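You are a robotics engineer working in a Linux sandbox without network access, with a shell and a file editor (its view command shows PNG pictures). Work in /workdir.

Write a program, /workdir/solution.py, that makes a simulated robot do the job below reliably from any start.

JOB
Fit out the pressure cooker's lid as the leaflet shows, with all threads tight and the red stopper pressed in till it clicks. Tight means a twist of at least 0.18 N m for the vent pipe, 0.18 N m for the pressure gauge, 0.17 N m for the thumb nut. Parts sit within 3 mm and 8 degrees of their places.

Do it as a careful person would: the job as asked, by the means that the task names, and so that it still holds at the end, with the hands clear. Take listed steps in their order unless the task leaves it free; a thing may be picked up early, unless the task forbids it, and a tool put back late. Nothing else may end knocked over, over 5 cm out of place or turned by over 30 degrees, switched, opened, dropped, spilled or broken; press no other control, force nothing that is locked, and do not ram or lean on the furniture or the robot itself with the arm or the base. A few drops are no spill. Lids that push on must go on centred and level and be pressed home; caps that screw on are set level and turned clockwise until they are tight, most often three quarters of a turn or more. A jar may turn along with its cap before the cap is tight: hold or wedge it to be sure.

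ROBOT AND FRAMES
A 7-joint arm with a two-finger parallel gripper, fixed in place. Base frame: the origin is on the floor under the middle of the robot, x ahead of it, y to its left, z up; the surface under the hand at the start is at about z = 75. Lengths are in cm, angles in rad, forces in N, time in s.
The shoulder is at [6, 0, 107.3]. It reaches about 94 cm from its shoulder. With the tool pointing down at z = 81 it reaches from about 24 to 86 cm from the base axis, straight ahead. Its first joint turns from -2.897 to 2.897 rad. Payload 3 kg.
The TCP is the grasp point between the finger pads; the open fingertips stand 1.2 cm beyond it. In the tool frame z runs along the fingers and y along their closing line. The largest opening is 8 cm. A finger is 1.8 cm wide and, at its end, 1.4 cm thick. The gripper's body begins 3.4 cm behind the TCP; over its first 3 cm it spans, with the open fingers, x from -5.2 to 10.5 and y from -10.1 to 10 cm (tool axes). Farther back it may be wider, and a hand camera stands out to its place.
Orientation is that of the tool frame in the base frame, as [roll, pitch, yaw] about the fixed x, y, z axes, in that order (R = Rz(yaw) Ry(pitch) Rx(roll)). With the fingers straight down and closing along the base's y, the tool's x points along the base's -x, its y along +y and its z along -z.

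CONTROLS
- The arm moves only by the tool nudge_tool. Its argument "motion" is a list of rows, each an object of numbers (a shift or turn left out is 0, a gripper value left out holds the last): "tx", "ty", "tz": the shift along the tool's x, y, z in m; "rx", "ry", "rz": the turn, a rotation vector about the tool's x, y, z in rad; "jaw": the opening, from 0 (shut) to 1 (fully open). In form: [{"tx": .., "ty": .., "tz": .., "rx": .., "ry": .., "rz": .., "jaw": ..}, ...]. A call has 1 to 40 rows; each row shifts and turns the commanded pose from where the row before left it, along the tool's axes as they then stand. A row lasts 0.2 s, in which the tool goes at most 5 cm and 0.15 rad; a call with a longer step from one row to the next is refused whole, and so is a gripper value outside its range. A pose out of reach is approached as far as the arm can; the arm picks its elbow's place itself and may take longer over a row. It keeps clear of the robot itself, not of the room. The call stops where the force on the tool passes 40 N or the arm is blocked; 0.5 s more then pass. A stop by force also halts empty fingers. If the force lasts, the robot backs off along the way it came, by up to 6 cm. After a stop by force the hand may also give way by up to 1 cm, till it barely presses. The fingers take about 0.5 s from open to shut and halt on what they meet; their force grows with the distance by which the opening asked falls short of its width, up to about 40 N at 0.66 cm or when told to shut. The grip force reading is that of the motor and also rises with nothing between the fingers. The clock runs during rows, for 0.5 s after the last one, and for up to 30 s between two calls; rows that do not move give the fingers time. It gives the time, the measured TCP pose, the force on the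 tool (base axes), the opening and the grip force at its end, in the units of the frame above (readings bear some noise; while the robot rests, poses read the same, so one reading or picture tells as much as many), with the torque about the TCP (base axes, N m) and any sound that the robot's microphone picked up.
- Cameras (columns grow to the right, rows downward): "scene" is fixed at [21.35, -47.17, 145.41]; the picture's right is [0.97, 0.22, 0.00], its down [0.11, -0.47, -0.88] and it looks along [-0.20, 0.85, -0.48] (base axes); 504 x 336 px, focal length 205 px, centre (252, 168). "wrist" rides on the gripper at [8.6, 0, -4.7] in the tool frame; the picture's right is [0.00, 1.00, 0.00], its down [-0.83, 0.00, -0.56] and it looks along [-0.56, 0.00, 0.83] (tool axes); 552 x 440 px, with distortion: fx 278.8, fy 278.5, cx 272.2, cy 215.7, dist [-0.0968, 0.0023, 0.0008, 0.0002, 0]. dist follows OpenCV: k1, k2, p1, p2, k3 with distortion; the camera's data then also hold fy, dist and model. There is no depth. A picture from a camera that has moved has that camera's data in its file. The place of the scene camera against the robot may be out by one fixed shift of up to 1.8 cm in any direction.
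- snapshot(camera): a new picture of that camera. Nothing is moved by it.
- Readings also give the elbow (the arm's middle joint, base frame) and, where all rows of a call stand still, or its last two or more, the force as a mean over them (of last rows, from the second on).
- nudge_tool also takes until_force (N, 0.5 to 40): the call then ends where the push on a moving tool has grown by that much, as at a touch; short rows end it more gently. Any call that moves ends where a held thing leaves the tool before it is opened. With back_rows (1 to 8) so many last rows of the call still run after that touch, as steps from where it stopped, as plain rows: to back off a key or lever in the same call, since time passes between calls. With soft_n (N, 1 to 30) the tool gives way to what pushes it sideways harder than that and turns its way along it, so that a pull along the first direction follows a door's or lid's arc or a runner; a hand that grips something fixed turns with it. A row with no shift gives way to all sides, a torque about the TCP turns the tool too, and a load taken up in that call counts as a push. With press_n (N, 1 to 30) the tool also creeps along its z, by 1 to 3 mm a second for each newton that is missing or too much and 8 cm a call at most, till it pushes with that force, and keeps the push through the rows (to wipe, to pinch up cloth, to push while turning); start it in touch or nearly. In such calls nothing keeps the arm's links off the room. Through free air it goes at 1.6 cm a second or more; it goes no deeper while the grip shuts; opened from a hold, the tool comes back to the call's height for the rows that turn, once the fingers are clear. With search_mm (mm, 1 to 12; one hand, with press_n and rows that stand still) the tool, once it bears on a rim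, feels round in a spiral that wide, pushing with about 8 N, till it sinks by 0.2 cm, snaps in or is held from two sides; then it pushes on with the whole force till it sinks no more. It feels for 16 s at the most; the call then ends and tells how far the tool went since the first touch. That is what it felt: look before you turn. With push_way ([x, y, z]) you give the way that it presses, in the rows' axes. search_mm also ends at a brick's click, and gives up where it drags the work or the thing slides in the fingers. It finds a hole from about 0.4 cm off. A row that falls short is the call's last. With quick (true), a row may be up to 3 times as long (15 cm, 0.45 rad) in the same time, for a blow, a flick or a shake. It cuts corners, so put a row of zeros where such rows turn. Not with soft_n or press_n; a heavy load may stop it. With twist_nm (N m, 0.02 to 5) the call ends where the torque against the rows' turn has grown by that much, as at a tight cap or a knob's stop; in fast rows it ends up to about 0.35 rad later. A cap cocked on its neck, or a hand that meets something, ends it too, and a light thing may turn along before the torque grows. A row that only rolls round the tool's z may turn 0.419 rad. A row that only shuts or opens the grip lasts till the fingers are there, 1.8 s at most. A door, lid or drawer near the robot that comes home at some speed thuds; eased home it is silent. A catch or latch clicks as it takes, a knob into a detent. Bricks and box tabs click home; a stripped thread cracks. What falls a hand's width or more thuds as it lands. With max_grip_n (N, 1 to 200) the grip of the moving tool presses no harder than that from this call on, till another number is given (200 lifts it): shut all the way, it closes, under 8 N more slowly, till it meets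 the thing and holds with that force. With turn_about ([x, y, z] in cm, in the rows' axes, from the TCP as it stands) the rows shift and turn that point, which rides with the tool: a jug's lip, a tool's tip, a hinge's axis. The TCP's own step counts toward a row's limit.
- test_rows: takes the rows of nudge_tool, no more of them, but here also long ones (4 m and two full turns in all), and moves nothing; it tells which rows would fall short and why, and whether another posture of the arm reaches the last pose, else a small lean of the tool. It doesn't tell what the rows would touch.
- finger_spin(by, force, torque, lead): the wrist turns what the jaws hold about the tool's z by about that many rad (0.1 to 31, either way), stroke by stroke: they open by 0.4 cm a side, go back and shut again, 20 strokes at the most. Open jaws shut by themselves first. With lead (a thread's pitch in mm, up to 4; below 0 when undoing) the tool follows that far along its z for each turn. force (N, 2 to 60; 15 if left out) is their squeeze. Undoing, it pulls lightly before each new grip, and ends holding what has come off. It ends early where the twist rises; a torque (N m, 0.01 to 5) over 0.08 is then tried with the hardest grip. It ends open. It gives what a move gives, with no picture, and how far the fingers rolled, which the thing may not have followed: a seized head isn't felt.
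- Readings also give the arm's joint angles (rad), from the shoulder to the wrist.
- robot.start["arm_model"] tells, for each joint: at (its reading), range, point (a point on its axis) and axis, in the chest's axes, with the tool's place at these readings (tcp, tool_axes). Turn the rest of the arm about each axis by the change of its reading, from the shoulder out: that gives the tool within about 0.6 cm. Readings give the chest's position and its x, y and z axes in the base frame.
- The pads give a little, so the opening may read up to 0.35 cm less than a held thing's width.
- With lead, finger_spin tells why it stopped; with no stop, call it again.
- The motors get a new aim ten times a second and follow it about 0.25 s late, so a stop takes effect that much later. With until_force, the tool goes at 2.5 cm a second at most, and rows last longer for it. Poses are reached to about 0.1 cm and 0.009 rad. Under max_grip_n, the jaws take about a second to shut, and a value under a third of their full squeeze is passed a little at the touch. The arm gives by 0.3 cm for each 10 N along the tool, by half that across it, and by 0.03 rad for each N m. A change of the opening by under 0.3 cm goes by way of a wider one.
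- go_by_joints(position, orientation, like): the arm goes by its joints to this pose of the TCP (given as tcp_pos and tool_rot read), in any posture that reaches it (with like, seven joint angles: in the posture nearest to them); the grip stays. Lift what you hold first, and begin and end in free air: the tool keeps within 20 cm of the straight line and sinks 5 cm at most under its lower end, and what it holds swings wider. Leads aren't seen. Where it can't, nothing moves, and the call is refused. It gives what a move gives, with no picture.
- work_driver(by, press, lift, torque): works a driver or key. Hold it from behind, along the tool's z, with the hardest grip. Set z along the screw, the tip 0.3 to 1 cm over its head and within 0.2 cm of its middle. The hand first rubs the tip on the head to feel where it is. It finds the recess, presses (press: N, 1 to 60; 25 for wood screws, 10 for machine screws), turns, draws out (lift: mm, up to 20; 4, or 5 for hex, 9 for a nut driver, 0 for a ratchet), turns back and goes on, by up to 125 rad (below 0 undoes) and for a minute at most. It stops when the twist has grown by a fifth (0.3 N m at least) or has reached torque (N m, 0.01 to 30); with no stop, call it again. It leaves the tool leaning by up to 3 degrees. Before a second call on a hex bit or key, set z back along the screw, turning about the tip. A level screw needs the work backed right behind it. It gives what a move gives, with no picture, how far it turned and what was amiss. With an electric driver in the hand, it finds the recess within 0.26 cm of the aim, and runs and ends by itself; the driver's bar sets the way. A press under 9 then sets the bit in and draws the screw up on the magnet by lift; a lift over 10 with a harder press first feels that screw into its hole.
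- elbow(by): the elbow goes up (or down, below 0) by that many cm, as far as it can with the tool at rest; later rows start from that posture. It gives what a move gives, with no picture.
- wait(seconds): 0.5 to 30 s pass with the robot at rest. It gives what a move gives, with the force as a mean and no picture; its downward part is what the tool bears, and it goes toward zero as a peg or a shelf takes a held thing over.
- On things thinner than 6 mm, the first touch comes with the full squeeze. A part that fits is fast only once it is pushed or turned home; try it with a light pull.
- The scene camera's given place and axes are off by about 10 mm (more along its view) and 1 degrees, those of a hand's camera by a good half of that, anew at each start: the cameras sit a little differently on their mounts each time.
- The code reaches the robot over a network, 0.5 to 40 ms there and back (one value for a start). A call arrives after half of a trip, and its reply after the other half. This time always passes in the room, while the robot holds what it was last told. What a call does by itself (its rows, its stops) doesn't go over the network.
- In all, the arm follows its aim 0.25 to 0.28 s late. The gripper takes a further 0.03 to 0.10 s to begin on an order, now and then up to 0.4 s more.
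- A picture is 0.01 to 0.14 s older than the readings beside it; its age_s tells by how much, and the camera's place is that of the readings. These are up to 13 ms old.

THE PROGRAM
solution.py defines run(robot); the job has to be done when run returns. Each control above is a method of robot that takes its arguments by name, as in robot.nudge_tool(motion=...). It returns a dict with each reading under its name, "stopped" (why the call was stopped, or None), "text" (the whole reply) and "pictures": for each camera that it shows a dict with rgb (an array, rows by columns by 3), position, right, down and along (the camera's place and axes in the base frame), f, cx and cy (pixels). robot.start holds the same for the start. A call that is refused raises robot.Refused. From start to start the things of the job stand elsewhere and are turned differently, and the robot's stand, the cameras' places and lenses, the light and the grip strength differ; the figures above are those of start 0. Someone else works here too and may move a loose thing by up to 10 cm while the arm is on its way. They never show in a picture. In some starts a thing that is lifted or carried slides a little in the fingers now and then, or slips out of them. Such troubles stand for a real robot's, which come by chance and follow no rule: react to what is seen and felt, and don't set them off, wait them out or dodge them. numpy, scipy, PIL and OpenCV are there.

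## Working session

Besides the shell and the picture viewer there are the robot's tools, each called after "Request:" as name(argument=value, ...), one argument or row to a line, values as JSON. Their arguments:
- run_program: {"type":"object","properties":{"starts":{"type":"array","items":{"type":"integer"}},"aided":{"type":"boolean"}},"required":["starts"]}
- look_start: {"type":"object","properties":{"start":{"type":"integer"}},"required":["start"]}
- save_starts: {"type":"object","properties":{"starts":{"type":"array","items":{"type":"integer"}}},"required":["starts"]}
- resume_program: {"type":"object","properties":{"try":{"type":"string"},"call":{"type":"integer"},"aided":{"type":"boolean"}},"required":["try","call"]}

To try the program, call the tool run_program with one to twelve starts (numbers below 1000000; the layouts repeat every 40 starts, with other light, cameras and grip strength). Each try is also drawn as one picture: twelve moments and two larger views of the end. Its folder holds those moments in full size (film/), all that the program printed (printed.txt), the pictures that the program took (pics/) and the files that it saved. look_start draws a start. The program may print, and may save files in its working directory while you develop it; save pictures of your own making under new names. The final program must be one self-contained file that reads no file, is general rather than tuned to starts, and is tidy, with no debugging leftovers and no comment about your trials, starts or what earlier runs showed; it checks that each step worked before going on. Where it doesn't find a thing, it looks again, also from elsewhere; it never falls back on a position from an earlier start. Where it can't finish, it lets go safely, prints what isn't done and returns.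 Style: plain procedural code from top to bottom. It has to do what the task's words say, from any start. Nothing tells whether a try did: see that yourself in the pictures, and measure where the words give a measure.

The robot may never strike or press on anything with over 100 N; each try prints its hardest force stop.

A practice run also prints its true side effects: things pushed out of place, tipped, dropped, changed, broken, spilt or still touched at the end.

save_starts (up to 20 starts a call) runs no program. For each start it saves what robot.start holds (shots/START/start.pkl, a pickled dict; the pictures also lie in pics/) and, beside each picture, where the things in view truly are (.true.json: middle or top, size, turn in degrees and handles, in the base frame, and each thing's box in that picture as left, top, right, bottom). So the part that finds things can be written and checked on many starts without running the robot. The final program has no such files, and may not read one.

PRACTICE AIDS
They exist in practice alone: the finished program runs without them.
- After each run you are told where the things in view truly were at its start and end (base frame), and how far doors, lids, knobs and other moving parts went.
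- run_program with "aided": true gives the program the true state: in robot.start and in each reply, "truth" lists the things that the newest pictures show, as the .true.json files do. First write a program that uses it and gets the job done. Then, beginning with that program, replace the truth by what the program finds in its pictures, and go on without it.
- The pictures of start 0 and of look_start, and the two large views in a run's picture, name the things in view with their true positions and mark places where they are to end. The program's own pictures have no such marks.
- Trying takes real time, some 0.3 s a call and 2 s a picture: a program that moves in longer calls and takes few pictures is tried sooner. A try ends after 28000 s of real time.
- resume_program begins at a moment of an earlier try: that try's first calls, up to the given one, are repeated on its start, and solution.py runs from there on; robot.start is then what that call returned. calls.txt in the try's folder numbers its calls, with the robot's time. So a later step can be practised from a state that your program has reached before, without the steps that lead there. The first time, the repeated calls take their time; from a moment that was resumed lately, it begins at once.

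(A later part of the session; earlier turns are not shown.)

```bash
cd /workdir; cat src/s36_world.py src/s40_arm.py
```

```text
# ---------------------------------------------------------------- what stands on the table

@functools.cache
def skin_of(name):
    """Points all over the outside of a shape."""
    points = []
    for part in SHAPES[name]:
        if part["outer"] is None:
            continue
        rim = part["profile"][1:] if part["profile"][0, 0] > part["profile"][1, 0] else part["profile"]
        reach = part["half"] + rim[:, 0].max()
        xs, ys = (np.linspace(-side, side, int(2 * side / SKIN_GAP) + 2) for side in reach)
        flat = np.stack(np.meshgrid(xs, ys), axis=-1).reshape(-1, 2)
        radii = np.hypot(*np.maximum(np.abs(flat) - part["half"], 0).T)
        for (inner, low), (outer, high) in zip(rim[:-1], rim[1:]):
            if abs(outer - inner) > 0.01:
                share = (radii - inner) / (outer - inner)
                keep = (share >= 0) & (share <= 1)
                points.append(np.column_stack([flat[keep] + part["at"], low + share[keep] * (high - low)]))
            if abs(high - low) > 0.01:
                count = int(max(inner, outer) * 7 / SKIN_GAP) + 4
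                points += [ring_of(part, inner + t * (outer - inner), low + t * (high - low), count)
                           for t in np.linspace(0, 1, int(abs(high - low) / SKIN_GAP) + 2)]
    return np.vstack(points)


def cells_of(points):
    cells = np.rint((points[..., :2] - state["shoulder"][:2]) / MAP_CELL).astype(int) + MAP_HALF
    return np.clip(cells[..., 1], 0, 2 * MAP_HALF), np.clip(cells[..., 0], 0, 2 * MAP_HALF)


def ground_at(heights, points):
    return heights[cells_of(points)]


def heights_of(things, under=None):
    """A map of the height of the table with these things on it."""
    heights = np.full((2 * MAP_HALF + 1,) * 2, state["table"], np.float32)
    for thing in things:
        skin = outof(thing["pose"], skin_of(thing["name"]))
        np.maximum.at(heights, cells_of(skin), skin[:, 2].astype(np.float32))
    return heights if under is None else np.maximum(heights, under)


def widened(heights, margin):
    size = 2 * round(margin / MAP_CELL) + 1
    return cv2.dilate(heights, cv2.getStructuringElement(cv2.MORPH_ELLIPSE, (size, size)))


def map_floor():
    """Map all that parts can rest on: the table, the boards, and the lid with what is fitted to it."""
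    for part in state["parts"]:
        if part["seat"] is not None:
            part["pose"] = state["lid"] @ part["seat"]
    fitted = [part for part in state["parts"] if part["seat"] is not None]
    state["floor"] = heights_of([{"name": "lid", "pose": state["lid"]}] + state["stands"] + fitted)


def others(part):
    return [other for other in state["parts"] if other is not part and other["pose"] is not None]


def spot_slab(layer, grid, half, yaws):
    """The pose of the rectangle that best covers a patch of the layer, and how well it does."""
    cell = grid[0, 1, 0] - grid[0, 0, 0]
    local, found = level_grid(np.zeros(3), max(half) + 8, cell), []
    for yaw in yaws:
        within = np.all(np.abs(local @ turn([0, 0, yaw]))[..., :2] < half, axis=-1).astype(np.float32)
        contrast = within - cv2.GaussianBlur(within, (0, 0), 2.5 / cell)
        _, score, _, (column, row) = cv2.minMaxLoc(cv2.filter2D(layer, -1, contrast / np.sum(contrast * within)))
        found.append((upright(grid[row, column], yaw), score))
    return max(found, key=lambda item: item[1])


def spot_leaflet(views):
    """The pose of the leaflet behind the lid, from its foot and then its sides, and how well those show."""
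    lid, steps = state["lid"][:3, 3] - LID_HEIGHT * UP, np.linspace(0, 1, 16)[:, None]
    left, right, slant = np.array(LEAFLET_EDGES, float)
    foot, sides = left + steps * (right - left), np.vstack([left + steps * slant, right + steps * slant])
    spots = np.array([(x, y, 0) for x in np.arange(-30, 31, 5) for y in np.arange(16, 44, 0.3)])
    views, lines = best_views(views, lid + 24 * heading(bearing_of(lid)), 6) or views, []
    for yaw in bearing_of(lid) - np.pi / 2 + np.arange(-0.8, 0.8, 0.025):
        axes = turn([0, 0, yaw])
        scores = sweep(foot @ axes.T, axes[:, 0], lid + spots @ axes.T, views)
        lines.append((upright(lid + axes @ spots[scores.argmax()], yaw), scores.max()))
    found = []
    for pose, along_foot in sorted(lines, key=lambda item: -item[1])[:12]:
        shifts = np.outer(np.arange(-15, 15, 0.2), pose[:3, 0])
        scores = sweep(outof(pose, sides), pose[:3, :3] @ unit(slant), shifts, views)
        found.append((pose_of(pose[:3, :3], pose[:3, 3] + shifts[scores.argmax()]), (along_foot + scores.max()) / 2))
    return max(found, key=lambda item: item[1])


def find_stands(views):
    """The two boards and the leaflet, as far as the views show them."""
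    level = [1, 1, 1e-3, 1e-3, 1e-3, 0.1]
    grid = level_grid([*state["lid"][:2, 3], state["table"] + 0.4], 64, 0.4)
    laid = [laid_out(view, grid) for view in views]
    wood = sum(paint_of(image, "wood", 0.4) * free for image, free in laid) / (sum(free for _, free in laid) + 0.3)
    boards, stands = [], []
    for _ in range(2):
        pose, score = spot_slab(wood, grid, (10, 15.5), np.arange(0, np.pi, 0.05))
        pose[2, 3] = state["table"]
        wood[np.all(np.abs(into(pose, grid))[..., :2] < (12, 18), axis=-1)] = 0
        if score > 0.4:
            fits = [fit(BOARD, pose @ upright(np.zeros(3), flip), views, level, (8, 6, 4, 3, 2)) for flip in (0, np.pi)]
            boards.append(max(fits, key=lambda item: item[1])[0])
    boards.sort(key=lambda pose: -fit(VALVE_PEGS, pose, views, [0.01] * 6, (2,))[1])
    stands += [{"name": name, "pose": pose} for name, pose in zip(("valve board", "handle board"), boards)]
    pose, score = spot_leaflet(views)
    debug("leaflet", score, pose[:2, 3], np.degrees(yaw_of(pose)))  # DEV
    return stands + [{"name": "leaflet", "pose": pose}] if score > 0.25 else stands


def best_views(views, place, count):
    """The views that show a place largest."""
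    shown = [view for view in views if in_picture(view, project(view, place + CROSS)).min() > 0.9]
    return sorted(shown, key=lambda view: np.linalg.norm(camera_of(view)[:3, 3] - place)
                  / unit(camera_of(view)[:3, 3] - place)[2])[:count]


def taken(part, pose):
    """Whether another part is known to be where this one would be."""
    points = middle_of(part["name"], pose) + 0.3 * CROSS
    return any(inside(SHAPES[other["name"]], into(other["pose"], points), 0.1).any()
               for other in others(part) if other["place"] != part["place"] or other["seat"] is None)


def find_part(part, views, centre, reach, mistakes=()):
    """The likeliest pose of a part within reach of the centre, and its worth."""
    name, facts = part["name"], PARTS[part["name"]]
    centre = np.array([*centre[:2], state["table"] + 1.6])
    places, _ = spots_of(facts["paint"], facts["size"], views, centre, reach, np.arange(-1, 5.5, 0.7))
    ground = ground_at(state["floor"], places)
    free = (np.abs(places[:, 2] - ground - 1.5) < 3.5) & (ground < state["table"] + 8)
    free &= np.abs(np.hypot(*(places - state["shoulder"])[:, :2].T) - 58) < 36
    for other in others(part):
        free &= ~inside(SHAPES[other["name"]], into(other["pose"], places), 0.7)
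    for mistake in mistakes:
        free &= np.hypot(*(places - mistake)[:, :2].T) > 2
    places[:, 2] = ground + min(0.6 * ball_of(SHAPES[name])[1], 1.6)
    best = None, 0.0
    for place in places[free][:facts["tries"]]:
        shown = best_views(views, place, 4)
        if len(shown) > 1:
            pose, worth = recognise(name, place, 2.2 if facts["round"] else 4, shown)
            if worth > best[1] and not taken(part, pose):
                best = pose, worth
        if best[1] > SURE:
            break
    return best


def fittings(without=None):
    """All that stands on the lid's top, as one shape."""
    return LID_FITTINGS + [piece for part in others(without) if part["seat"] is not None
                           for piece in moved(SHAPES[part["name"]], part["seat"][:3, 3])]


def follow_lid(views, blockers=()):
    """Bring the lid's pose up to date after a small shift; tells whether the views show it there."""
    shape, lid, shifts = fittings(), state["lid"], grid_about(np.zeros(3), 1.2, 0.1)
    scores = 0
    for view in views:
        points, ways, shown = edges_of(shape, into(lid, camera_of(view)[:3, 3]))
        scores = scores + sweep(outof(lid, points[shown][::2]), ways[shown][::2] @ lid[:3, :3].T, shifts, [view])
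    starts = lid, pose_of(lid[:3, :3], lid[:3, 3] + shifts[scores.argmax()])
    spread = [0.5, 0.5, 1e-3, 1e-4, 1e-4, 0.05]
    lid, support = max((fit(LID_DISH + shape, start, views, spread, (6, 4, 3, 2, 2), blockers) for start in starts),
                       key=lambda item: item[1])
    debug("lid", support, into(state["lid"], lid[:3, 3]), np.degrees(yaw_of(lid) - yaw_of(state["lid"])))  # DEV
    if support > LID_SEEN:
        state["lid"] = lid
        map_floor()
    return support > LID_SEEN


# ---------------------------------------------------------------- the arm

def act(robot, control, **arguments):
    """Run a control and note its readings."""
    reply = getattr(robot, control)(**arguments)
    note(reply)
    return reply


def note(reply):
    state["tool"] = pose_of(Rotation.from_euler("xyz", reply["tool_rot"]).as_matrix(), reply["tcp_pos"])
    state["opening"], state["elbow"] = reply["opening"], np.array(reply["elbow"])
    state["heard"] += "".join(line for line in reply["text"].splitlines() if line.startswith("heard"))


def bearing_of(place):
    return np.arctan2(place[1] - state["shoulder"][1], place[0] - state["shoulder"][0])


def range_of(place):
    return np.hypot(*(np.asarray(place)[:2] - state["shoulder"][:2]))


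def around(bearing, distance, height):
    return np.array([*(state["shoulder"][:2] + distance * heading(bearing)[:2]), height])


def heading(yaw):
    return np.array([np.cos(yaw), np.sin(yaw), 0.0])


def hand_down(place, yaw):
    """The tool pointing down, with its camera looking along the yaw."""
    return pose_of(turn([0, 0, yaw]) @ DOWN, place)


def aim_camera(target, yaw, distance, slope):
    """The tool's pose from which the camera looks at the target, along the yaw and down by the slope."""
    axes = turn([0, 0, yaw]) @ turn([0, slope - CAMERA_SLOPE, 0]) @ DOWN
    eye = target + distance * (np.sin(slope) * UP - np.cos(slope) * heading(yaw))
    return pose_of(axes, eye - axes @ CAMERA_ON_TOOL[:3, 3])


def posture(tools):
    """For tool poses: the wrist's centre, the forearm's way, the last joint's angle, and the slack to the limits."""
    x, y, z, place = np.moveaxis(tools[..., :3, :], -1, 0)
    flange = place - HAND_LENGTH * z - state["shoulder"]
    offset = unit(flange * [1, 1, 0])
    for _ in range(5):
        wrist = flange - WRIST_OFFSET * offset
        span, level = np.linalg.norm(wrist, axis=-1), unit(wrist * [1, 1, 0])
        bend = np.arccos(np.clip((span ** 2 + FOREARM ** 2 - UPPER_ARM ** 2) / (2 * span * FOREARM), -1, 1))
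        pitch = (np.arcsin(wrist[..., 2] / span) - bend - FOREARM_KINK)[..., None]
        forearm, over = np.cos(pitch) * level + np.sin(pitch) * UP, np.cos(pitch) * UP - np.sin(pitch) * level
        offset = unit(np.cross(z, np.cross(forearm + 0.12 * over, z)))
    roll = wrap(np.arctan2(np.sum(offset * y, axis=-1), -np.sum(offset * x, axis=-1)) + WRIST_MIDDLE) - WRIST_MIDDLE
    slack = np.min([LONGEST_SPAN - span, span - SHORTEST_SPAN, 10 * (WRIST_TRAVEL - np.abs(roll + WRIST_MIDDLE)),
                    20 * (0.04 - np.sum(z * over, axis=-1))], axis=0)
    return wrist + state["shoulder"], forearm, roll, slack


def lean_and_yaw(pose):
    """A tool's orientation as a lean from straight down and a yaw within the wrist's travel."""
    lean = turn_between(-UP, pose[:3, 2])
    ahead = -lean.T @ pose[:3, 0]
    middle = bearing_of(pose[:3, 3]) - posture(pose)[2]
    return cv2.Rodrigues(lean)[0].ravel(), middle + wrap(np.arctan2(ahead[1], ahead[0]) - middle)


def backed(tool, distance):
    """The tool's pose drawn back along its fingers."""
    return pose_of(tool[:3, :3], tool[:3, 3] - distance * tool[:3, 2])


def rolled(tool, angle):
    """The tool's pose turned about its fingers; pointing down, that is clockwise from above."""
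    return tool @ upright(np.zeros(3), angle)


def hover(place, yaw, height):
    """The tool aimed at a place from so far off, leaning as little as the arm's reach allows."""
    sideways = np.cross(heading(bearing_of(place)), UP)
    tools = [backed(pose_of(turn(lean * sideways) @ hand_down(place, yaw)[:3, :3], place), height)
             for lean in sorted(np.arange(-0.4, 0.75, 0.05), key=abs)]
    return tools[np.argmax(np.minimum(posture(np.array(tools))[3], 1.5))]


def within_reach(tool):
    """The same pose, drawn toward the shoulder as far as the arm's length calls for."""
    wrist = posture(tool)[0] - state["shoulder"]
    excess = max(np.linalg.norm(wrist) - LONGEST_SPAN, 0)
    return pose_of(tool[:3, :3], tool[:3, 3] - 1.2 * excess * unit(wrist * [1, 1, 0]))


def line_of(start, goal, step=3.5):
    """Poses from start to goal that keep off the robot's stand and unwind the wrist the right way."""
    (lean0, yaw0), (lean1, yaw1) = lean_and_yaw(start), lean_and_yaw(goal)
    shift = goal[:3, 3] - start[:3, 3]
    swing = np.hypot(np.linalg.norm(lean1 - lean0), yaw1 - yaw0)
    count = int(max(np.linalg.norm(shift) / step, swing / 0.11)) + 1
    nearest = min(36.0, range_of(start[:3, 3]), range_of(goal[:3, 3]))
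    poses = []
    for t in np.arange(1, count + 1) / count:
        place = start[:3, 3] + t * shift
        place = around(bearing_of(place), max(range_of(place), nearest - 0.05), place[2])
        axes = turn(lean0 + t * (lean1 - lean0)) @ hand_down(place, yaw0 + t * (yaw1 - yaw0))[:3, :3]
        poses.append(pose_of(axes, place))
    return poses


def step_between(start, goal):
    """The shift and the turn from one pose to another, along the axes of the first."""
    return into(start, goal[:3, 3]), Rotation.from_matrix(start[:3, :3].T @ goal[:3, :3]).as_rotvec()


def in_short_steps(poses):
    """The same way from the commanded pose on, in steps that fit into a row."""
    steps = []
    for start, goal in zip([state["aim"], *poses], poses):
        shift, spin = step_between(start, goal)
        only_rolls = np.allclose([*shift, *spin[:2]], 0)
        count = int(max(np.linalg.norm(shift) / 4.6, np.linalg.norm(spin) / (0.41 if only_rolls else 0.14))) + 1
        steps += [start @ pose_of(turn(spin * k / count), shift * k / count) for k in range(1, count)] + [goal]
    return steps


def follow(robot, poses, opening=None, after=0, **options):
    """Take the tool through the poses till something stops it, with the opening after so many; gives the last reply."""
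    poses = in_short_steps(poses)
    for first in range(0, len(poses), 40):
        rows = []
        for pose in poses[first:first + 40]:
            shift, spin = step_between(state["aim"], pose)
            values = zip(("tx", "ty", "tz", "rx", "ry", "rz"), [*(shift / 100), *spin])
            rows.append({key: float(value) for key, value in values if abs(value) > 1e-8})
            state["aim"] = pose
        if opening is not None:
            rows[max(after - first, 0)]["jaw"] = float(np.clip(opening / WIDEST, 0, 1))
        reply = act(robot, "nudge_tool", motion=rows, **options)
        if reply["stopped"] or not close_to(state["tool"], state["aim"], 1.0, 0.05):
            state["aim"] = state["tool"]
            break
    check_grip(robot)
    return reply


def check_grip(robot):
    """Notice when a held part has left the fingers, or lies otherwise between them."""
    grip = state["grip"]
    if grip and state["opening"] < grip["width"] - 0.5:
        act(robot, "wait", seconds=1.2)
        debug("grip changed", grip["width"], state["opening"], state["tool"][:3, 3])  # DEV
        grip.update(width=round(state["opening"], 1), direct=False)
        if state["opening"] < 0.35:
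            grip["part"]["pose"], state["grip"] = state["tool"] @ grip["held"], None


def close_to(pose, other, distance, angle):
    shift, spin = step_between(pose, other)
    return np.linalg.norm(shift) < distance and np.linalg.norm(spin) < angle


def move(robot, goal, step=3.5, **options):
    return follow(robot, line_of(state["aim"], goal, step), **options)


def trim_aim():
    """Bring the reckoned commanded pose nearer to where the free tool has come to rest."""
    shift, spin = step_between(state["aim"], state["tool"])
    state["aim"] = state["aim"] @ pose_of(turn(spin / 2), shift / 2)


def look(robot):
    """Let the arm come to rest and take a picture with the hand's camera."""
    act(robot, "wait", seconds=0.5)
    view = view_of(robot.snapshot(camera="wrist")["pictures"]["wrist"], state["opening"])
    if state["grip"]:
        corners = [outof(state["grip"]["held"], piece) for piece in pieces_of(SHAPES[state["grip"]["part"]["name"]])]
        view["held"] = np.array([[some.min(axis=0), some.max(axis=0)] for some in corners])
    trim_aim()
    return view


def set_jaws(robot, opening, **options):
    return act(robot, "nudge_tool", motion=[{"jaw": float(np.clip(opening / WIDEST, 0, 1))}], **options)


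def raise_elbow(robot):
    """Bring the elbow back over the line from shoulder to wrist, if it has wandered."""
    aside = heading(bearing_of(posture(state["tool"])[0]) + np.pi / 2)
    if abs((state["elbow"] - state["shoulder"]) @ aside) > 4:
        try:
            act(robot, "elbow", by=20)
        except robot.Refused:
            pass
```

```bash
cd /workdir; cat src/s50_plan.py src/s60_look.py
```

```text
# ---------------------------------------------------------------- planning

def box_points(box, gap):
    low, high = np.array(box, float)
    ticks = [np.linspace(a, b, int((b - a) / gap) + 2) for a, b in zip(low, high)]
    points = np.stack(np.meshgrid(*ticks), axis=-1).reshape(-1, 3)
    return points[np.any((points[:, :2] == low[:2]) | (points[:, :2] == high[:2]), axis=1) | (points[:, 2] == high[2])]


@functools.cache
def finger_points(opening):
    boxes = finger_boxes(opening)
    boxes[:2, 1, 2] = FINGER_TIP
    return np.vstack([box_points(box, 0.33 if i < 2 else 0.45) for i, box in enumerate(boxes)])


@functools.cache
def hand_points():
    axis = {"at": np.zeros(2), "half": np.zeros(2)}
    return np.vstack([box_points(box, 1.3) for box in HAND_BOXES] + [ring_of(axis, *ring, 44) for ring in HAND_RINGS])


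def gap_under(tools, points, heights):
    """For each pose of the tool, the least height of these points of it over the map."""
    gaps = [np.zeros(0)]
    for some in np.array_split(tools, len(tools) // 400 + 1):
        places = points @ some[:, :3, :3].transpose(0, 2, 1) + some[:, None, :3, 3]
        gaps.append((places[..., 2] - ground_at(heights, places)).min(axis=1))
    return np.concatenate(gaps)


def gap_under_arm(tools, heights):
    """The least height of the hand's body, the wrist and the forearm over the map, less what they should keep."""
    wrist, forearm, _, _ = posture(tools)
    balls = (wrist[:, None] - np.array([0, 8, 16])[:, None] * forearm[:, None])[:, :, None] + 4 * CROSS
    under_arm = (balls[..., 2] - ground_at(heights, balls)).min(axis=(1, 2))
    return np.minimum(gap_under(tools, hand_points(), heights) - 0.3, under_arm - ARM_RADIUS)


def obstacles(without=None):
    """The map of heights with all loose parts on it."""
    return heights_of([part for part in others(without) if part["seat"] is None], state["floor"])


def strain(tools):
    """A cost for each pose of the tool that grows toward the arm's limits, and is endless beyond them."""
    _, _, roll, slack = posture(tools)
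    cost = 0.12 * (roll + WRIST_MIDDLE) ** 2 + 0.5 * np.maximum(2.5 - slack, 0)
    return np.where((slack > 0.3) & (tools[..., 2, 2] < -0.55), cost, np.inf)


def room_for(tools, width, opening, maps):
    """How far over each pose the fingers must stay as they open and shut, and a cost for coming close to things."""
    fine, coarse = maps
    fingers = np.minimum(*(gap_under(tools, finger_points(span), fine) for span in (width, opening)))
    hand = gap_under_arm(tools, coarse)
    beside = gap_under(tools, finger_points(opening), coarse)
    crowding = np.clip(0.15 - beside, 0, 0.8) + 0.5 * np.clip(0.8 - hand, 0, 1)
    return np.maximum(np.maximum(FINGER_GAP - fingers, -hand), 0), crowding


def maps_of(heights):
    return widened(heights, 0.15), widened(heights, 0.75)


@functools.cache
def holds_of(name):
    """Ways to hold a part: its pose in the tool's frame, its width there, and a cost."""
    holds = []
    for height, half, width, across in PARTS[name]["grips"]:
        for lean in np.radians(np.arange(-180, 180, 7.5)):
            axes = turn([0, lean, 0]) @ DOWN @ turn([0, 0, across])
            for aside in (0, -0.35, 0.35, -0.65, 0.65) if abs(lean) > 0.2 else (0,):
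                for depth in (0.25, 0.45, 0.6, 0.75, 0.9, 1.0):
                    line = [aside, 0, depth] + np.outer(np.linspace(-half, half, 21), axes[:, 2])
                    covered = 2 * half * np.mean((np.abs(line[:, 0]) < 0.85) & (np.abs(line[:, 2] - 0.18) < 1))
                    cost = (max(1.2 - covered, 0) + 1.6 * aside ** 2 + 0.2 * abs(aside)
                            + 1.2 * abs(lean) + 0.6 * depth ** 2 + 0.1 * across)
                    if covered > 0.42:
                        holds.append((pose_of(axes, [aside, 0, depth] - height * axes[:, 2]), width, cost))
    return holds


def spins_of(name):
    """The turns about its own axis that leave a part the same."""
    count = 32 if PARTS[name]["round"] else 2
    return np.array([upright(np.zeros(3), yaw) for yaw in np.arange(count) * 2 * np.pi / count])


def tidied(name, pose):
    """The same part, stood straight if it nearly is; a round one with its y axis level."""
    middle, axis = middle_of(name, pose), pose[:3, 2]
    axes = turn_between(axis, np.sign(axis[2]) * UP) @ pose[:3, :3] if abs(axis[2]) > 0.997 else pose[:3, :3]
    if PARTS[name]["round"]:
        level = unit(np.cross(UP, axes[:, 2] if abs(axis[2]) <= 0.997 else heading(bearing_of(middle))))
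        axes = np.column_stack([np.cross(level, axes[:, 2]), level, axes[:, 2]])
    return pose_of(axes, middle - axes @ ball_of(SHAPES[name])[0])


def turned_over(name, pose):
    axes = pose[:3, :3] @ DOWN
    return pose_of(axes, middle_of(name, pose) - axes @ ball_of(SHAPES[name])[0])


def seat_of(part):
    return state["lid"] @ upright([*part["place"], PARTS[part["name"]]["seat"]])


def plan_strokes(part):
    """For a threaded part: the tool's pose, in the seat's frame, from which it can roll farthest, and that angle."""
    height, _, width, _ = PARTS[part["name"]]["grips"][0]
    place, step = outof(seat_of(part), max(height + STROKE_DEPTH, FINGER_TIP + STROKE_GAP / 2) * UP), 0.05
    rolls = np.arange(0.25 - WRIST_TRAVEL, WRIST_TRAVEL - 0.25, step) - WRIST_MIDDLE
    tools = np.array([hand_down(place, bearing_of(place) - roll) for roll in rolls])
    free = (room_for(tools, width, width + STROKE_GAP, maps_of(obstacles(part)))[0] == 0) & np.isfinite(strain(tools))
    free &= np.roll(free, 3) & np.roll(free, -3)
    count = round(LONGEST_STROKE / step)
    spans = np.array([step * (np.cumprod(free[first:first + count]).sum() - 1) for first in range(len(rolls))])
    best = np.argmax(spans - 0.1 * np.abs(rolls + spans / 2 + WRIST_MIDDLE))
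    debug("strokes", rolls[best], spans[best])  # DEV
    return np.linalg.inv(seat_of(part)) @ tools[best], max(spans[best], 0.5)


def plan_seat(part, held, width, maps, near=None):
    """The best pose of the tool with the part seated, how far over it the hand must stay, and the cost."""
    facts = PARTS[part["name"]]
    lean = np.arccos(np.clip(-held[2, 2], -1, 1))
    if lean > (0.1 if facts["twist"] else 1.2 if facts["round"] else 0.5):
        return None, 0.0, np.inf
    spins = spins_of(part["name"])
    if facts["twist"]:
        spins = upright(np.zeros(3), yaw_of(rolled(part["strokes"][0], 0.1)) + np.pi)[None]
    tools = seat_of(part) @ spins @ np.linalg.inv(held)
    short, crowding = room_for(tools, width, width + STROKE_GAP, maps)
    costs = np.where(short <= facts["fall"] + facts["thread"], strain(tools) + 0.5 * crowding + 1.5 * short, np.inf)
    if near is not None:
        costs += 0.3 * Rotation.from_matrix(near[:3, :3].T @ tools[:, :3, :3]).magnitude()
    return tools[costs.argmin()], short[costs.argmin()], costs.min()


def set_downs(name, held, width):
    """Poses of the tool that put a held part on level ground at the origin, and their costs, the best first."""
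    tools = np.array([pose_of(turn([0, lean, 0]) @ DOWN, np.zeros(3)) for lean in np.radians(np.arange(-50, 51, 2.5))])
    poses = tools @ held
    low = (np.vstack(pieces_of(SHAPES[name])) @ poses[:, 2, :3].T + poses[:, 2, 3]).min(axis=0)
    hand = np.minimum((finger_points(width) @ tools[:, 2, :3].T).min(axis=0) - FINGER_GAP,
                      (hand_points() @ tools[:, 2, :3].T).min(axis=0) - 0.4)
    drop = np.maximum(low - hand + 0.02, 0)
    tools[:, :3, 3] = -poses[:, :3, 3] * [1, 1, 0] + np.outer(drop - low, UP)
    costs = 4 * np.arccos(np.clip(poses[:, 2, 2], -1, 1)) + 3 * drop
    order = [i for i in np.argsort(costs) if drop[i] < 0.5]
    return tools[order], costs[order]


def neat_grasps(name, pose):
    """Grasps with the pads flat on a part's sides: the tool's poses, the hold, its width and its cost."""
    alike = [pose, turned_over(name, pose)] if PARTS[name]["flips"] and name != "thumb nut" else [pose]
    poses = np.concatenate([same @ spins_of(name) for same in alike])
    return [(poses @ np.linalg.inv(held), held, width, cost) for held, width, cost in holds_of(name)]


def rough_grasps(name, pose):
    """Grasps from any side, good enough to fetch a part from where no neat one reaches."""
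    corners, grasps = outof(pose, np.vstack(pieces_of(SHAPES[name]))), []
    bulk = outof(pose, [0, 0, PARTS[name]["grips"][0][0]])
    for yaw in np.arange(40) * np.pi / 20:
        across = heading(yaw + np.pi / 2)
        spans = (corners - bulk) @ across
        width, slant = round(np.ptp(spans), 1), abs(pose[:3, 2] @ across)
        middle = bulk + across * (spans.max() + spans.min()) / 2
        for lean in np.radians(np.arange(-55, 56, 5)) if width < WIDEST - 0.7 else ():
            axes = turn([0, 0, yaw]) @ turn([0, lean, 0]) @ DOWN
            for aside, depth in itertools.product((0, -0.35, 0.35, -0.65, 0.65), (0.55, 0.8, 1.0)):
                tool = pose_of(axes, middle - axes @ [aside, 0, depth])
                cost = 4 * slant * np.sqrt(1 - slant ** 2) + slant + 0.5 * abs(lean) + 2 * abs(aside) + depth
                grasps.append((tool[None], np.linalg.inv(tool) @ pose, width, cost))
    return grasps


def best_grasp(part, grasps, neat):
    """Of these grasps, the best to take the part straight to its seat, or else to set it down most upright."""
    maps, with_part = maps_of(obstacles(part)), maps_of(obstacles())
    best, limit = None, np.inf
    for tools, held, width, cost in sorted(grasps, key=lambda grasp: grasp[3]):
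        if cost > limit:
            break
        costs = cost + strain(tools)
        for failed in part["tried"]:
            costs += 1.5 * (np.einsum("nij,ij->n", tools[:, :3, :3], failed[:3, :3]) > 2.8)
        tools, costs = tools[costs < limit], costs[costs < limit]
        for margin, extra in ((1.4, 0), (0.8, 0.6), (2.4, 0.8)) if len(tools) else ():
            opening = min(width + margin, WIDEST)
            short, crowding = room_for(tools, width, opening, maps)
            clear = (short == 0) & (room_for(tools, opening, opening, with_part)[0] == 0)
            totals = np.where(clear, costs + crowding + extra, np.inf)
            if totals.min() < limit:
                direct = plan_seat(part, held, width, maps)[2] if neat else np.inf
                onward = min([direct, *(REGRASP_COST + set_downs(part["name"], held, width)[1])]) if neat else 0
                if totals.min() + onward < limit:
                    limit = totals.min() + onward
                    best = {"tool": tools[totals.argmin()], "held": held, "width": width, "opening": opening,
                            "neat": neat, "direct": onward == direct}
                break
    return best


def plan_grasp(part):
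    name, pose = part["name"], tidied(part["name"], part["pose"])
    return best_grasp(part, neat_grasps(name, pose), True) or best_grasp(part, rough_grasps(name, pose), False)


def strain_of_regrasp(poses):
    """For parts that will fall on their sides: how hard it is to take them up again, leaning toward their tops."""
    tops = np.arctan2(poses[:, 1, 2], poses[:, 0, 2])
    lying = np.array([upright(pose[:3, 3], top) for pose, top in zip(poses, tops)])
    return np.minimum(strain(lying @ pose_of(turn([0, 0.8, 0]) @ DOWN, UP)), 3)


def plan_set_down(part, held, width):
    """The pose of the tool that puts the held part down, as upright as can be, on a clear and level spot."""
    name, heights = part["name"], obstacles(part)
    maps = maps_of(heights)
    uneven = [widened(heights, reach) + widened(-heights, reach) > 0.1 for reach in (1.5, 3)]
    spots = grid_about(state["lid"][:3, 3], 50, 2)
    spots[:, 2] = ground_at(heights, spots)
    inset = np.array([cv2.pointPolygonTest(state["top"], spot[:2].tolist(), True) for spot in spots])
    spots = spots[(inset > 4) & (spots[:, 2] < state["table"] + 1) & ~ground_at(uneven[0], spots)]
    spots = spots[[abs(range_of(spot) - 55) < 19 for spot in spots]]
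    places = np.array([upright(spot, yaw) for spot in spots for yaw in np.arange(16) * np.pi / 8]).reshape(-1, 4, 4)
    way = 0.015 * np.linalg.norm(places[:, :2, 3] - state["tool"][:2, 3], axis=1)
    best, limit = None, np.inf
    for tool, cost in zip(*set_downs(name, held, width)):
        if cost + 0.7 > limit:
            break
        base = outof(tool @ held, skin_of(name)[::40]) @ places[:, :3, :3].transpose(0, 2, 1) + places[:, None, :3, 3]
        near, far = (ground_at(mask, base).mean(axis=1) for mask in uneven)
        tools = places @ tool
        costs = np.where(near == 0, cost + strain(tools) + way + 2 * far, np.inf)
        if tilt_of(tool @ held) > 0.45:
            costs += strain_of_regrasp(tools @ held)
        order = np.argsort(costs)[:min(400, np.count_nonzero(costs < limit))]
        short, crowding = room_for(tools[order], width, min(width + 1.4, WIDEST), maps)
        costs = np.where(short == 0, costs[order] + crowding, np.inf)
        if len(costs) and costs.min() < limit:
            best, limit = tools[order[costs.argmin()]], costs.min()
    return best


def lifts_for(tools, opening):
    """How far each pose of the tool must be raised to pass well over everything, with what it holds."""
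    grip = state["grip"]
    heights = np.maximum(widened(obstacles(grip and grip["part"]), 1.2), state["table"] + CLUTTER)
    points = np.vstack([finger_points(round(span, 1)) for span in (opening, state["opening"])])
    if grip:
        points = np.vstack([points, outof(grip["held"], skin_of(grip["part"]["name"])[::15])])
    return np.maximum(np.maximum(1.3 - gap_under(tools, points, heights), 0.8 - gap_under_arm(tools, heights)), 0)


def route_to(goal, opening):
    """Poses that lead to the goal through free air: those straight up, and those across and straight down."""
    line = np.array([state["aim"], *line_of(state["aim"], goal, 3.0)])
    apart = np.abs(np.subtract.outer(*[np.arange(len(line))] * 2))
    lifts = np.max(lifts_for(line, opening) - 1.6 * np.maximum(apart - 1, 0), axis=1).clip(0)
    up, down = (np.linspace(0, lift, int(np.ceil(lift / 2.5)) + 1) for lift in lifts[[0, -1]])
    return ([raised(line[0], lift) for lift in up[1:]],
            [raised(pose, lift) for pose, lift in zip(line, lifts)] + [raised(goal, lift) for lift in down[::-1]])


# ---------------------------------------------------------------- going and looking

def travel(robot, goal, opening=None):
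    """Take the tool to the goal through free air; tells whether it got there with what it holds."""
    grip = state["grip"]
    for _ in range(3):
        up, onward = route_to(goal, opening or state["opening"])
        follow(robot, up + onward, opening, len(up))
        if state["grip"] is not grip:
            return False
        raise_elbow(robot)
        if close_to(state["tool"], goal, 0.6, 0.04):
            return True
        debug("fell short", goal[:3, 3], state["tool"][:3, 3], np.round(posture(goal)[2:], 2))  # DEV
        trim_aim()
    return False


def look_from(robot, tools):
    """Pictures from these poses of the tool, each raised as far as the things below call for."""
    views, tools = [], np.array([within_reach(tool) for tool in tools])
    for tool, lift in zip(tools, lifts_for(tools, state["opening"] if state["grip"] else WIDEST)):
        travel(robot, within_reach(raised(tool, lift)), None if state["grip"] else WIDEST)
        views.append(look(robot))
    return views


def look_round(robot, place, height, count=3):
    """Pictures of a place from several sides, with the tool so far from it."""
    rolls = np.arange(-1.4, 3.1, 0.2)
    tools = np.array([hover(place, bearing_of(place) + roll, height) for roll in rolls])
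    costs = 0.3 * lifts_for(tools, WIDEST) + np.minimum(strain(tools), 5)
    away = np.abs(rolls + posture(state["aim"])[2])
    rounds = [np.arange(count)[::way] * 6 + first for first in range(len(rolls) - 6 * (count - 1)) for way in (1, -1)]
    return look_from(robot, tools[min(rounds, key=lambda picks: costs[picks].sum() + 0.4 * away[picks[0]])])


def survey(robot, swing=0.0):
    """Pictures that cover the table on both sides of the lid."""
    ahead = bearing_of(state["lid"][:3, 3])
    bearings = [(ahead + np.radians(angle + swing), distance) for angle, distance in TABLE_VIEWS]
    return look_from(robot, [aim_camera(around(bearing, distance, state["table"]), bearing, 38, np.radians(70))
                             for bearing, distance in bearings])


def look_wide(robot, place, distance, rolls):
    """Pictures of the surroundings of a place, from so far off and from these sides."""
    return look_from(robot, [aim_camera(place, bearing_of(place) + roll, distance, np.radians(68)) for roll in rolls])


def views_of_lid(robot):
    middle = state["lid"][:3, 3] + 0.7 * UP
    return look_from(robot, [aim_camera(middle, bearing_of(middle) + roll, distance, np.radians(slope))
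                             for roll, distance, slope in LID_VIEWS])


def light_on(lid, views):
    """The colour of the light, as the lid's bare metal shows it."""
    colours = np.vstack([laid_out(view, level_grid(lid[:3, 3], 12, 0.5))[0].reshape(-1, 3) for view in views])
    colours = colours[(colours.min(axis=1) > 30) & (colours.max(axis=1) < 235)]
    return np.median(colours / colours[:, 1:2], axis=0)


def measure_lid(robot, view):
    """Find the lid, and use it to learn the camera's true seat, the light's colour and the table's height."""
    ahead = bearing_of(state["tool"][:3, 3])
    for swing in (0, 0.6, -0.6, 0.2, 1.2, -1.2, -0.2):
        lid, support = spot_lid(view)
        if support > LID_SEEN:
            state["lid"] = lid
            map_floor()
            views = views_of_lid(robot)
            lid, support = calibrate(lid, views)
            debug("calibrated", support, lid[:3, 3], np.degrees(yaw_of(lid)))  # DEV
            if support > LID_SEEN:
                state.update(lid=lid, table=lid[2, 3] - LID_HEIGHT, doubt=0.25, white=light_on(lid, views))
                map_floor()
                return views
            state["mount"] = np.eye(4)
        move(robot, aim_camera(around(ahead + swing, 54, state["table"]), ahead + swing, 42, np.radians(70)))
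        view = look(robot)
    return None


def find_lid_again(robot):
    """Look for a lid that is no longer where it was."""
    for _ in range(3):
        middle = state["lid"][:3, 3]
        views = look_wide(robot, middle, 34, (-0.4, 0.6, 1.6))
        lid, support = max((spot_lid(view) for view in views), key=lambda item: item[1])
        lid[2, 3] = middle[2]
        lid, _ = fit(LID_DISH, lid, views, [2, 2, 1e-3, 1e-4, 1e-4, 1e-4], (8, 6, 4, 3))
        if support > 0.3:
            state["lid"] = turn_lid(lid[:3, 3], views, fittings())
            if follow_lid(views):
                return True
    return False


def take_stock(robot, lid_views):
    """Find the boards, the leaflet and the parts."""
    views = survey(robot)
    state["stands"] = find_stands(views)
    map_floor()
    known = [outof(state["lid"], np.vstack(pieces_of(LID_DISH)))]
    known += [outof(stand["pose"], np.vstack(pieces_of(BOARD)))
              for stand in state["stands"] if stand["name"] != "leaflet"]
    for part in sorted(state["parts"], key=lambda part: list(PARTS).index(part["name"])):
        part["pose"], worth = find_part(part, lid_views + views, state["lid"][:3, 3], 62)
        debug("found", part["name"], worth, part["pose"] is not None and middle_of(part["name"], part["pose"]))  # DEV
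        if worth > SURE:
            known.append(part["pose"][None, :3, 3])
    state["top"] = cv2.convexHull(np.vstack(known)[:, :2].astype(np.float32))


def right_way_round(nut, pose, views):
    """A nut's pose with the countersunk face as its foot; on its side, where that does not show, as it lay before."""
    if abs(pose[2, 2]) < 0.6:
        return pose if pose[:3, 2] @ nut["pose"][:3, 2] > 0 else turned_over(nut["name"], pose)
    pose = pose if pose[2, 2] > 0 else turned_over(nut["name"], pose)
    plain, sunk = (fit([hole(radius, 1.4)], pose, views, [0.03, 0.03, 0.01, 1e-3, 1e-3, 1e-3], (2, 2))[1]
                   for radius in (NUT_BORE, NUT_COUNTERSINK))
    debug("nut face", plain, sunk)  # DEV
    return pose if plain > sunk else turned_over(nut["name"], pose)


def locate(robot, part):
    """Measure a part's pose from close by; where it is gone, search round there and then the whole table."""
    on_guide = part["pose"] is not None and np.hypot(*into(seat_of(part), part["pose"][:3, 3])[:2]) < 0.6
    if on_guide and inspect(robot, part) is not None:
        return True
    name, swings, bar, rejected = part["name"], [0, 9, -9], FOUND, []
    for _ in range(10):
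        if part["pose"] is None:
            if not swings:
                break
            views, bar = survey(robot, swings.pop(0)), bar - 0.03
            state["stands"] = find_stands(views)
            map_floor()
            rejected = [(place, worth) for place, worth in rejected if worth < bar]
            part["pose"], worth = find_part(part, views, state["lid"][:3, 3], 62, [place for place, _ in rejected])
            debug("surveyed for", name, worth)  # DEV
            if part["pose"] is None:
                continue
        place, resting = middle_of(name, part["pose"]), afloat(name, part["pose"]) < 0.8
        if not resting:
            place[2] = min(place[2], ground_at(state["floor"], place) + ball_of(SHAPES[name])[0][2] + 0.3)
        views = look_round(robot, place, 9.5 if PARTS[name]["round"] else 12)
        pose, worth = recognise(name, place, 2.0, views, [part["pose"]] if resting else [])
        debug("close", name, worth, middle_of(name, pose), np.degrees(tilt_of(pose)))  # DEV
        if worth > bar and not taken(part, pose):
            part["pose"] = right_way_round(part, pose, views) if name == "thumb nut" else pose
            return True
        rejected.append((place, 0.0 if taken(part, pose) else worth))
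        wider = look_wide(robot, place, 30, (1.6, 0.6, -0.4))
        part["pose"], worth = find_part(part, wider + views, place, 24, [place for place, _ in rejected])
        debug("nearby", name, worth)  # DEV
        if worth < bar:
            part["pose"] = None
    return False


def held_as_seen(grip, view):
    """The held part's pose in the tool's frame, put right where the view shows that it has slid."""
    name, tool = grip["part"]["name"], view["tool"]
    view = {key: value for key, value in view.items() if key not in ("held", "free")}
    kept, support = fit(SHAPES[name], tool @ grip["held"], [view], [0.02, 0.02, 0.02, 1e-3, 1e-3, 1e-3], (3, 2),
                        axes=tool[:3, :3])
    slides = [pose_of(turn([0, lean, 0]), [aside, 0, along])
              for lean, aside, along in itertools.product((0, -0.25, 0.25), (0, -0.3, 0.3), (0, 0.35, 0.7))]
    fits = [fit(SHAPES[name], tool @ slide @ grip["held"], [view], [0.3, 0.02, 0.3, 1e-3, 0.2, 1e-3], (6, 4, 3, 2, 2),
                axes=tool[:3, :3]) for slide in slides]
    slid, better = max(((pose, worth - 0.25 * np.linalg.norm(middle_of(name, pose) - middle_of(name, kept)))
                        for pose, worth in fits), key=lambda item: item[1])
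    _d = np.linalg.inv(tool) @ slid  # DEV
    debug("held", name, support, better, _d[:3, 3] - grip["held"][:3, 3], np.degrees(cv2.Rodrigues(_d[:3, :3] @ grip["held"][:3, :3].T)[0].ravel()))  # DEV
    return np.linalg.inv(tool) @ slid if better > support + 0.08 else grip["held"]


def seated(offset):
    if offset is None:
        return False
    return np.hypot(*offset[:2, 3]) < 0.27 and abs(offset[2, 3]) < 0.25 and tilt_of(offset) < 0.12


def offset_on_seat(part, views):
    """A part's pose in its seat's frame, or None if the views do not show it there."""
    name, facts, seat = part["name"], PARTS[part["name"]], seat_of(part)
    behind = [(LID_DISH + fittings(part), state["lid"])]
    fits = [fit(SHAPES[name], raised(seat, height), views, [0.3, 0.3, 0.5, 0.1, 0.1, 0.05], blockers=behind)
            for height in np.arange(0, facts["mouth"] - facts["seat"] + 0.2, 0.3)]
    pose, support = max(fits, key=lambda item: item[1])
    offset = np.linalg.inv(seat) @ pose
    debug("inspect", name, support, offset[:3, 3], np.degrees(tilt_of(offset)), np.degrees(yaw_of(offset)))  # DEV
    return offset if support > FOUND and np.hypot(*offset[:2, 3]) < 0.5 else None


def inspect(robot, part):
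    """Look for a part on its seat, twice if it does not seem home; gives its pose in the seat's frame, or None."""
    name, offset = part["name"], None
    for count, height in ((2, 8), (4, 7)):
        views = look_round(robot, middle_of(name, seat_of(part)), height if PARTS[name]["round"] else height + 3, count)
        if follow_lid(views, [(SHAPES[name], seat_of(part))]) or find_lid_again(robot):
            offset = offset_on_seat(part, views)
        part["pose"] = seat_of(part) if offset is None else seat_of(part) @ offset
        if seated(offset):
            break
    return offset
```

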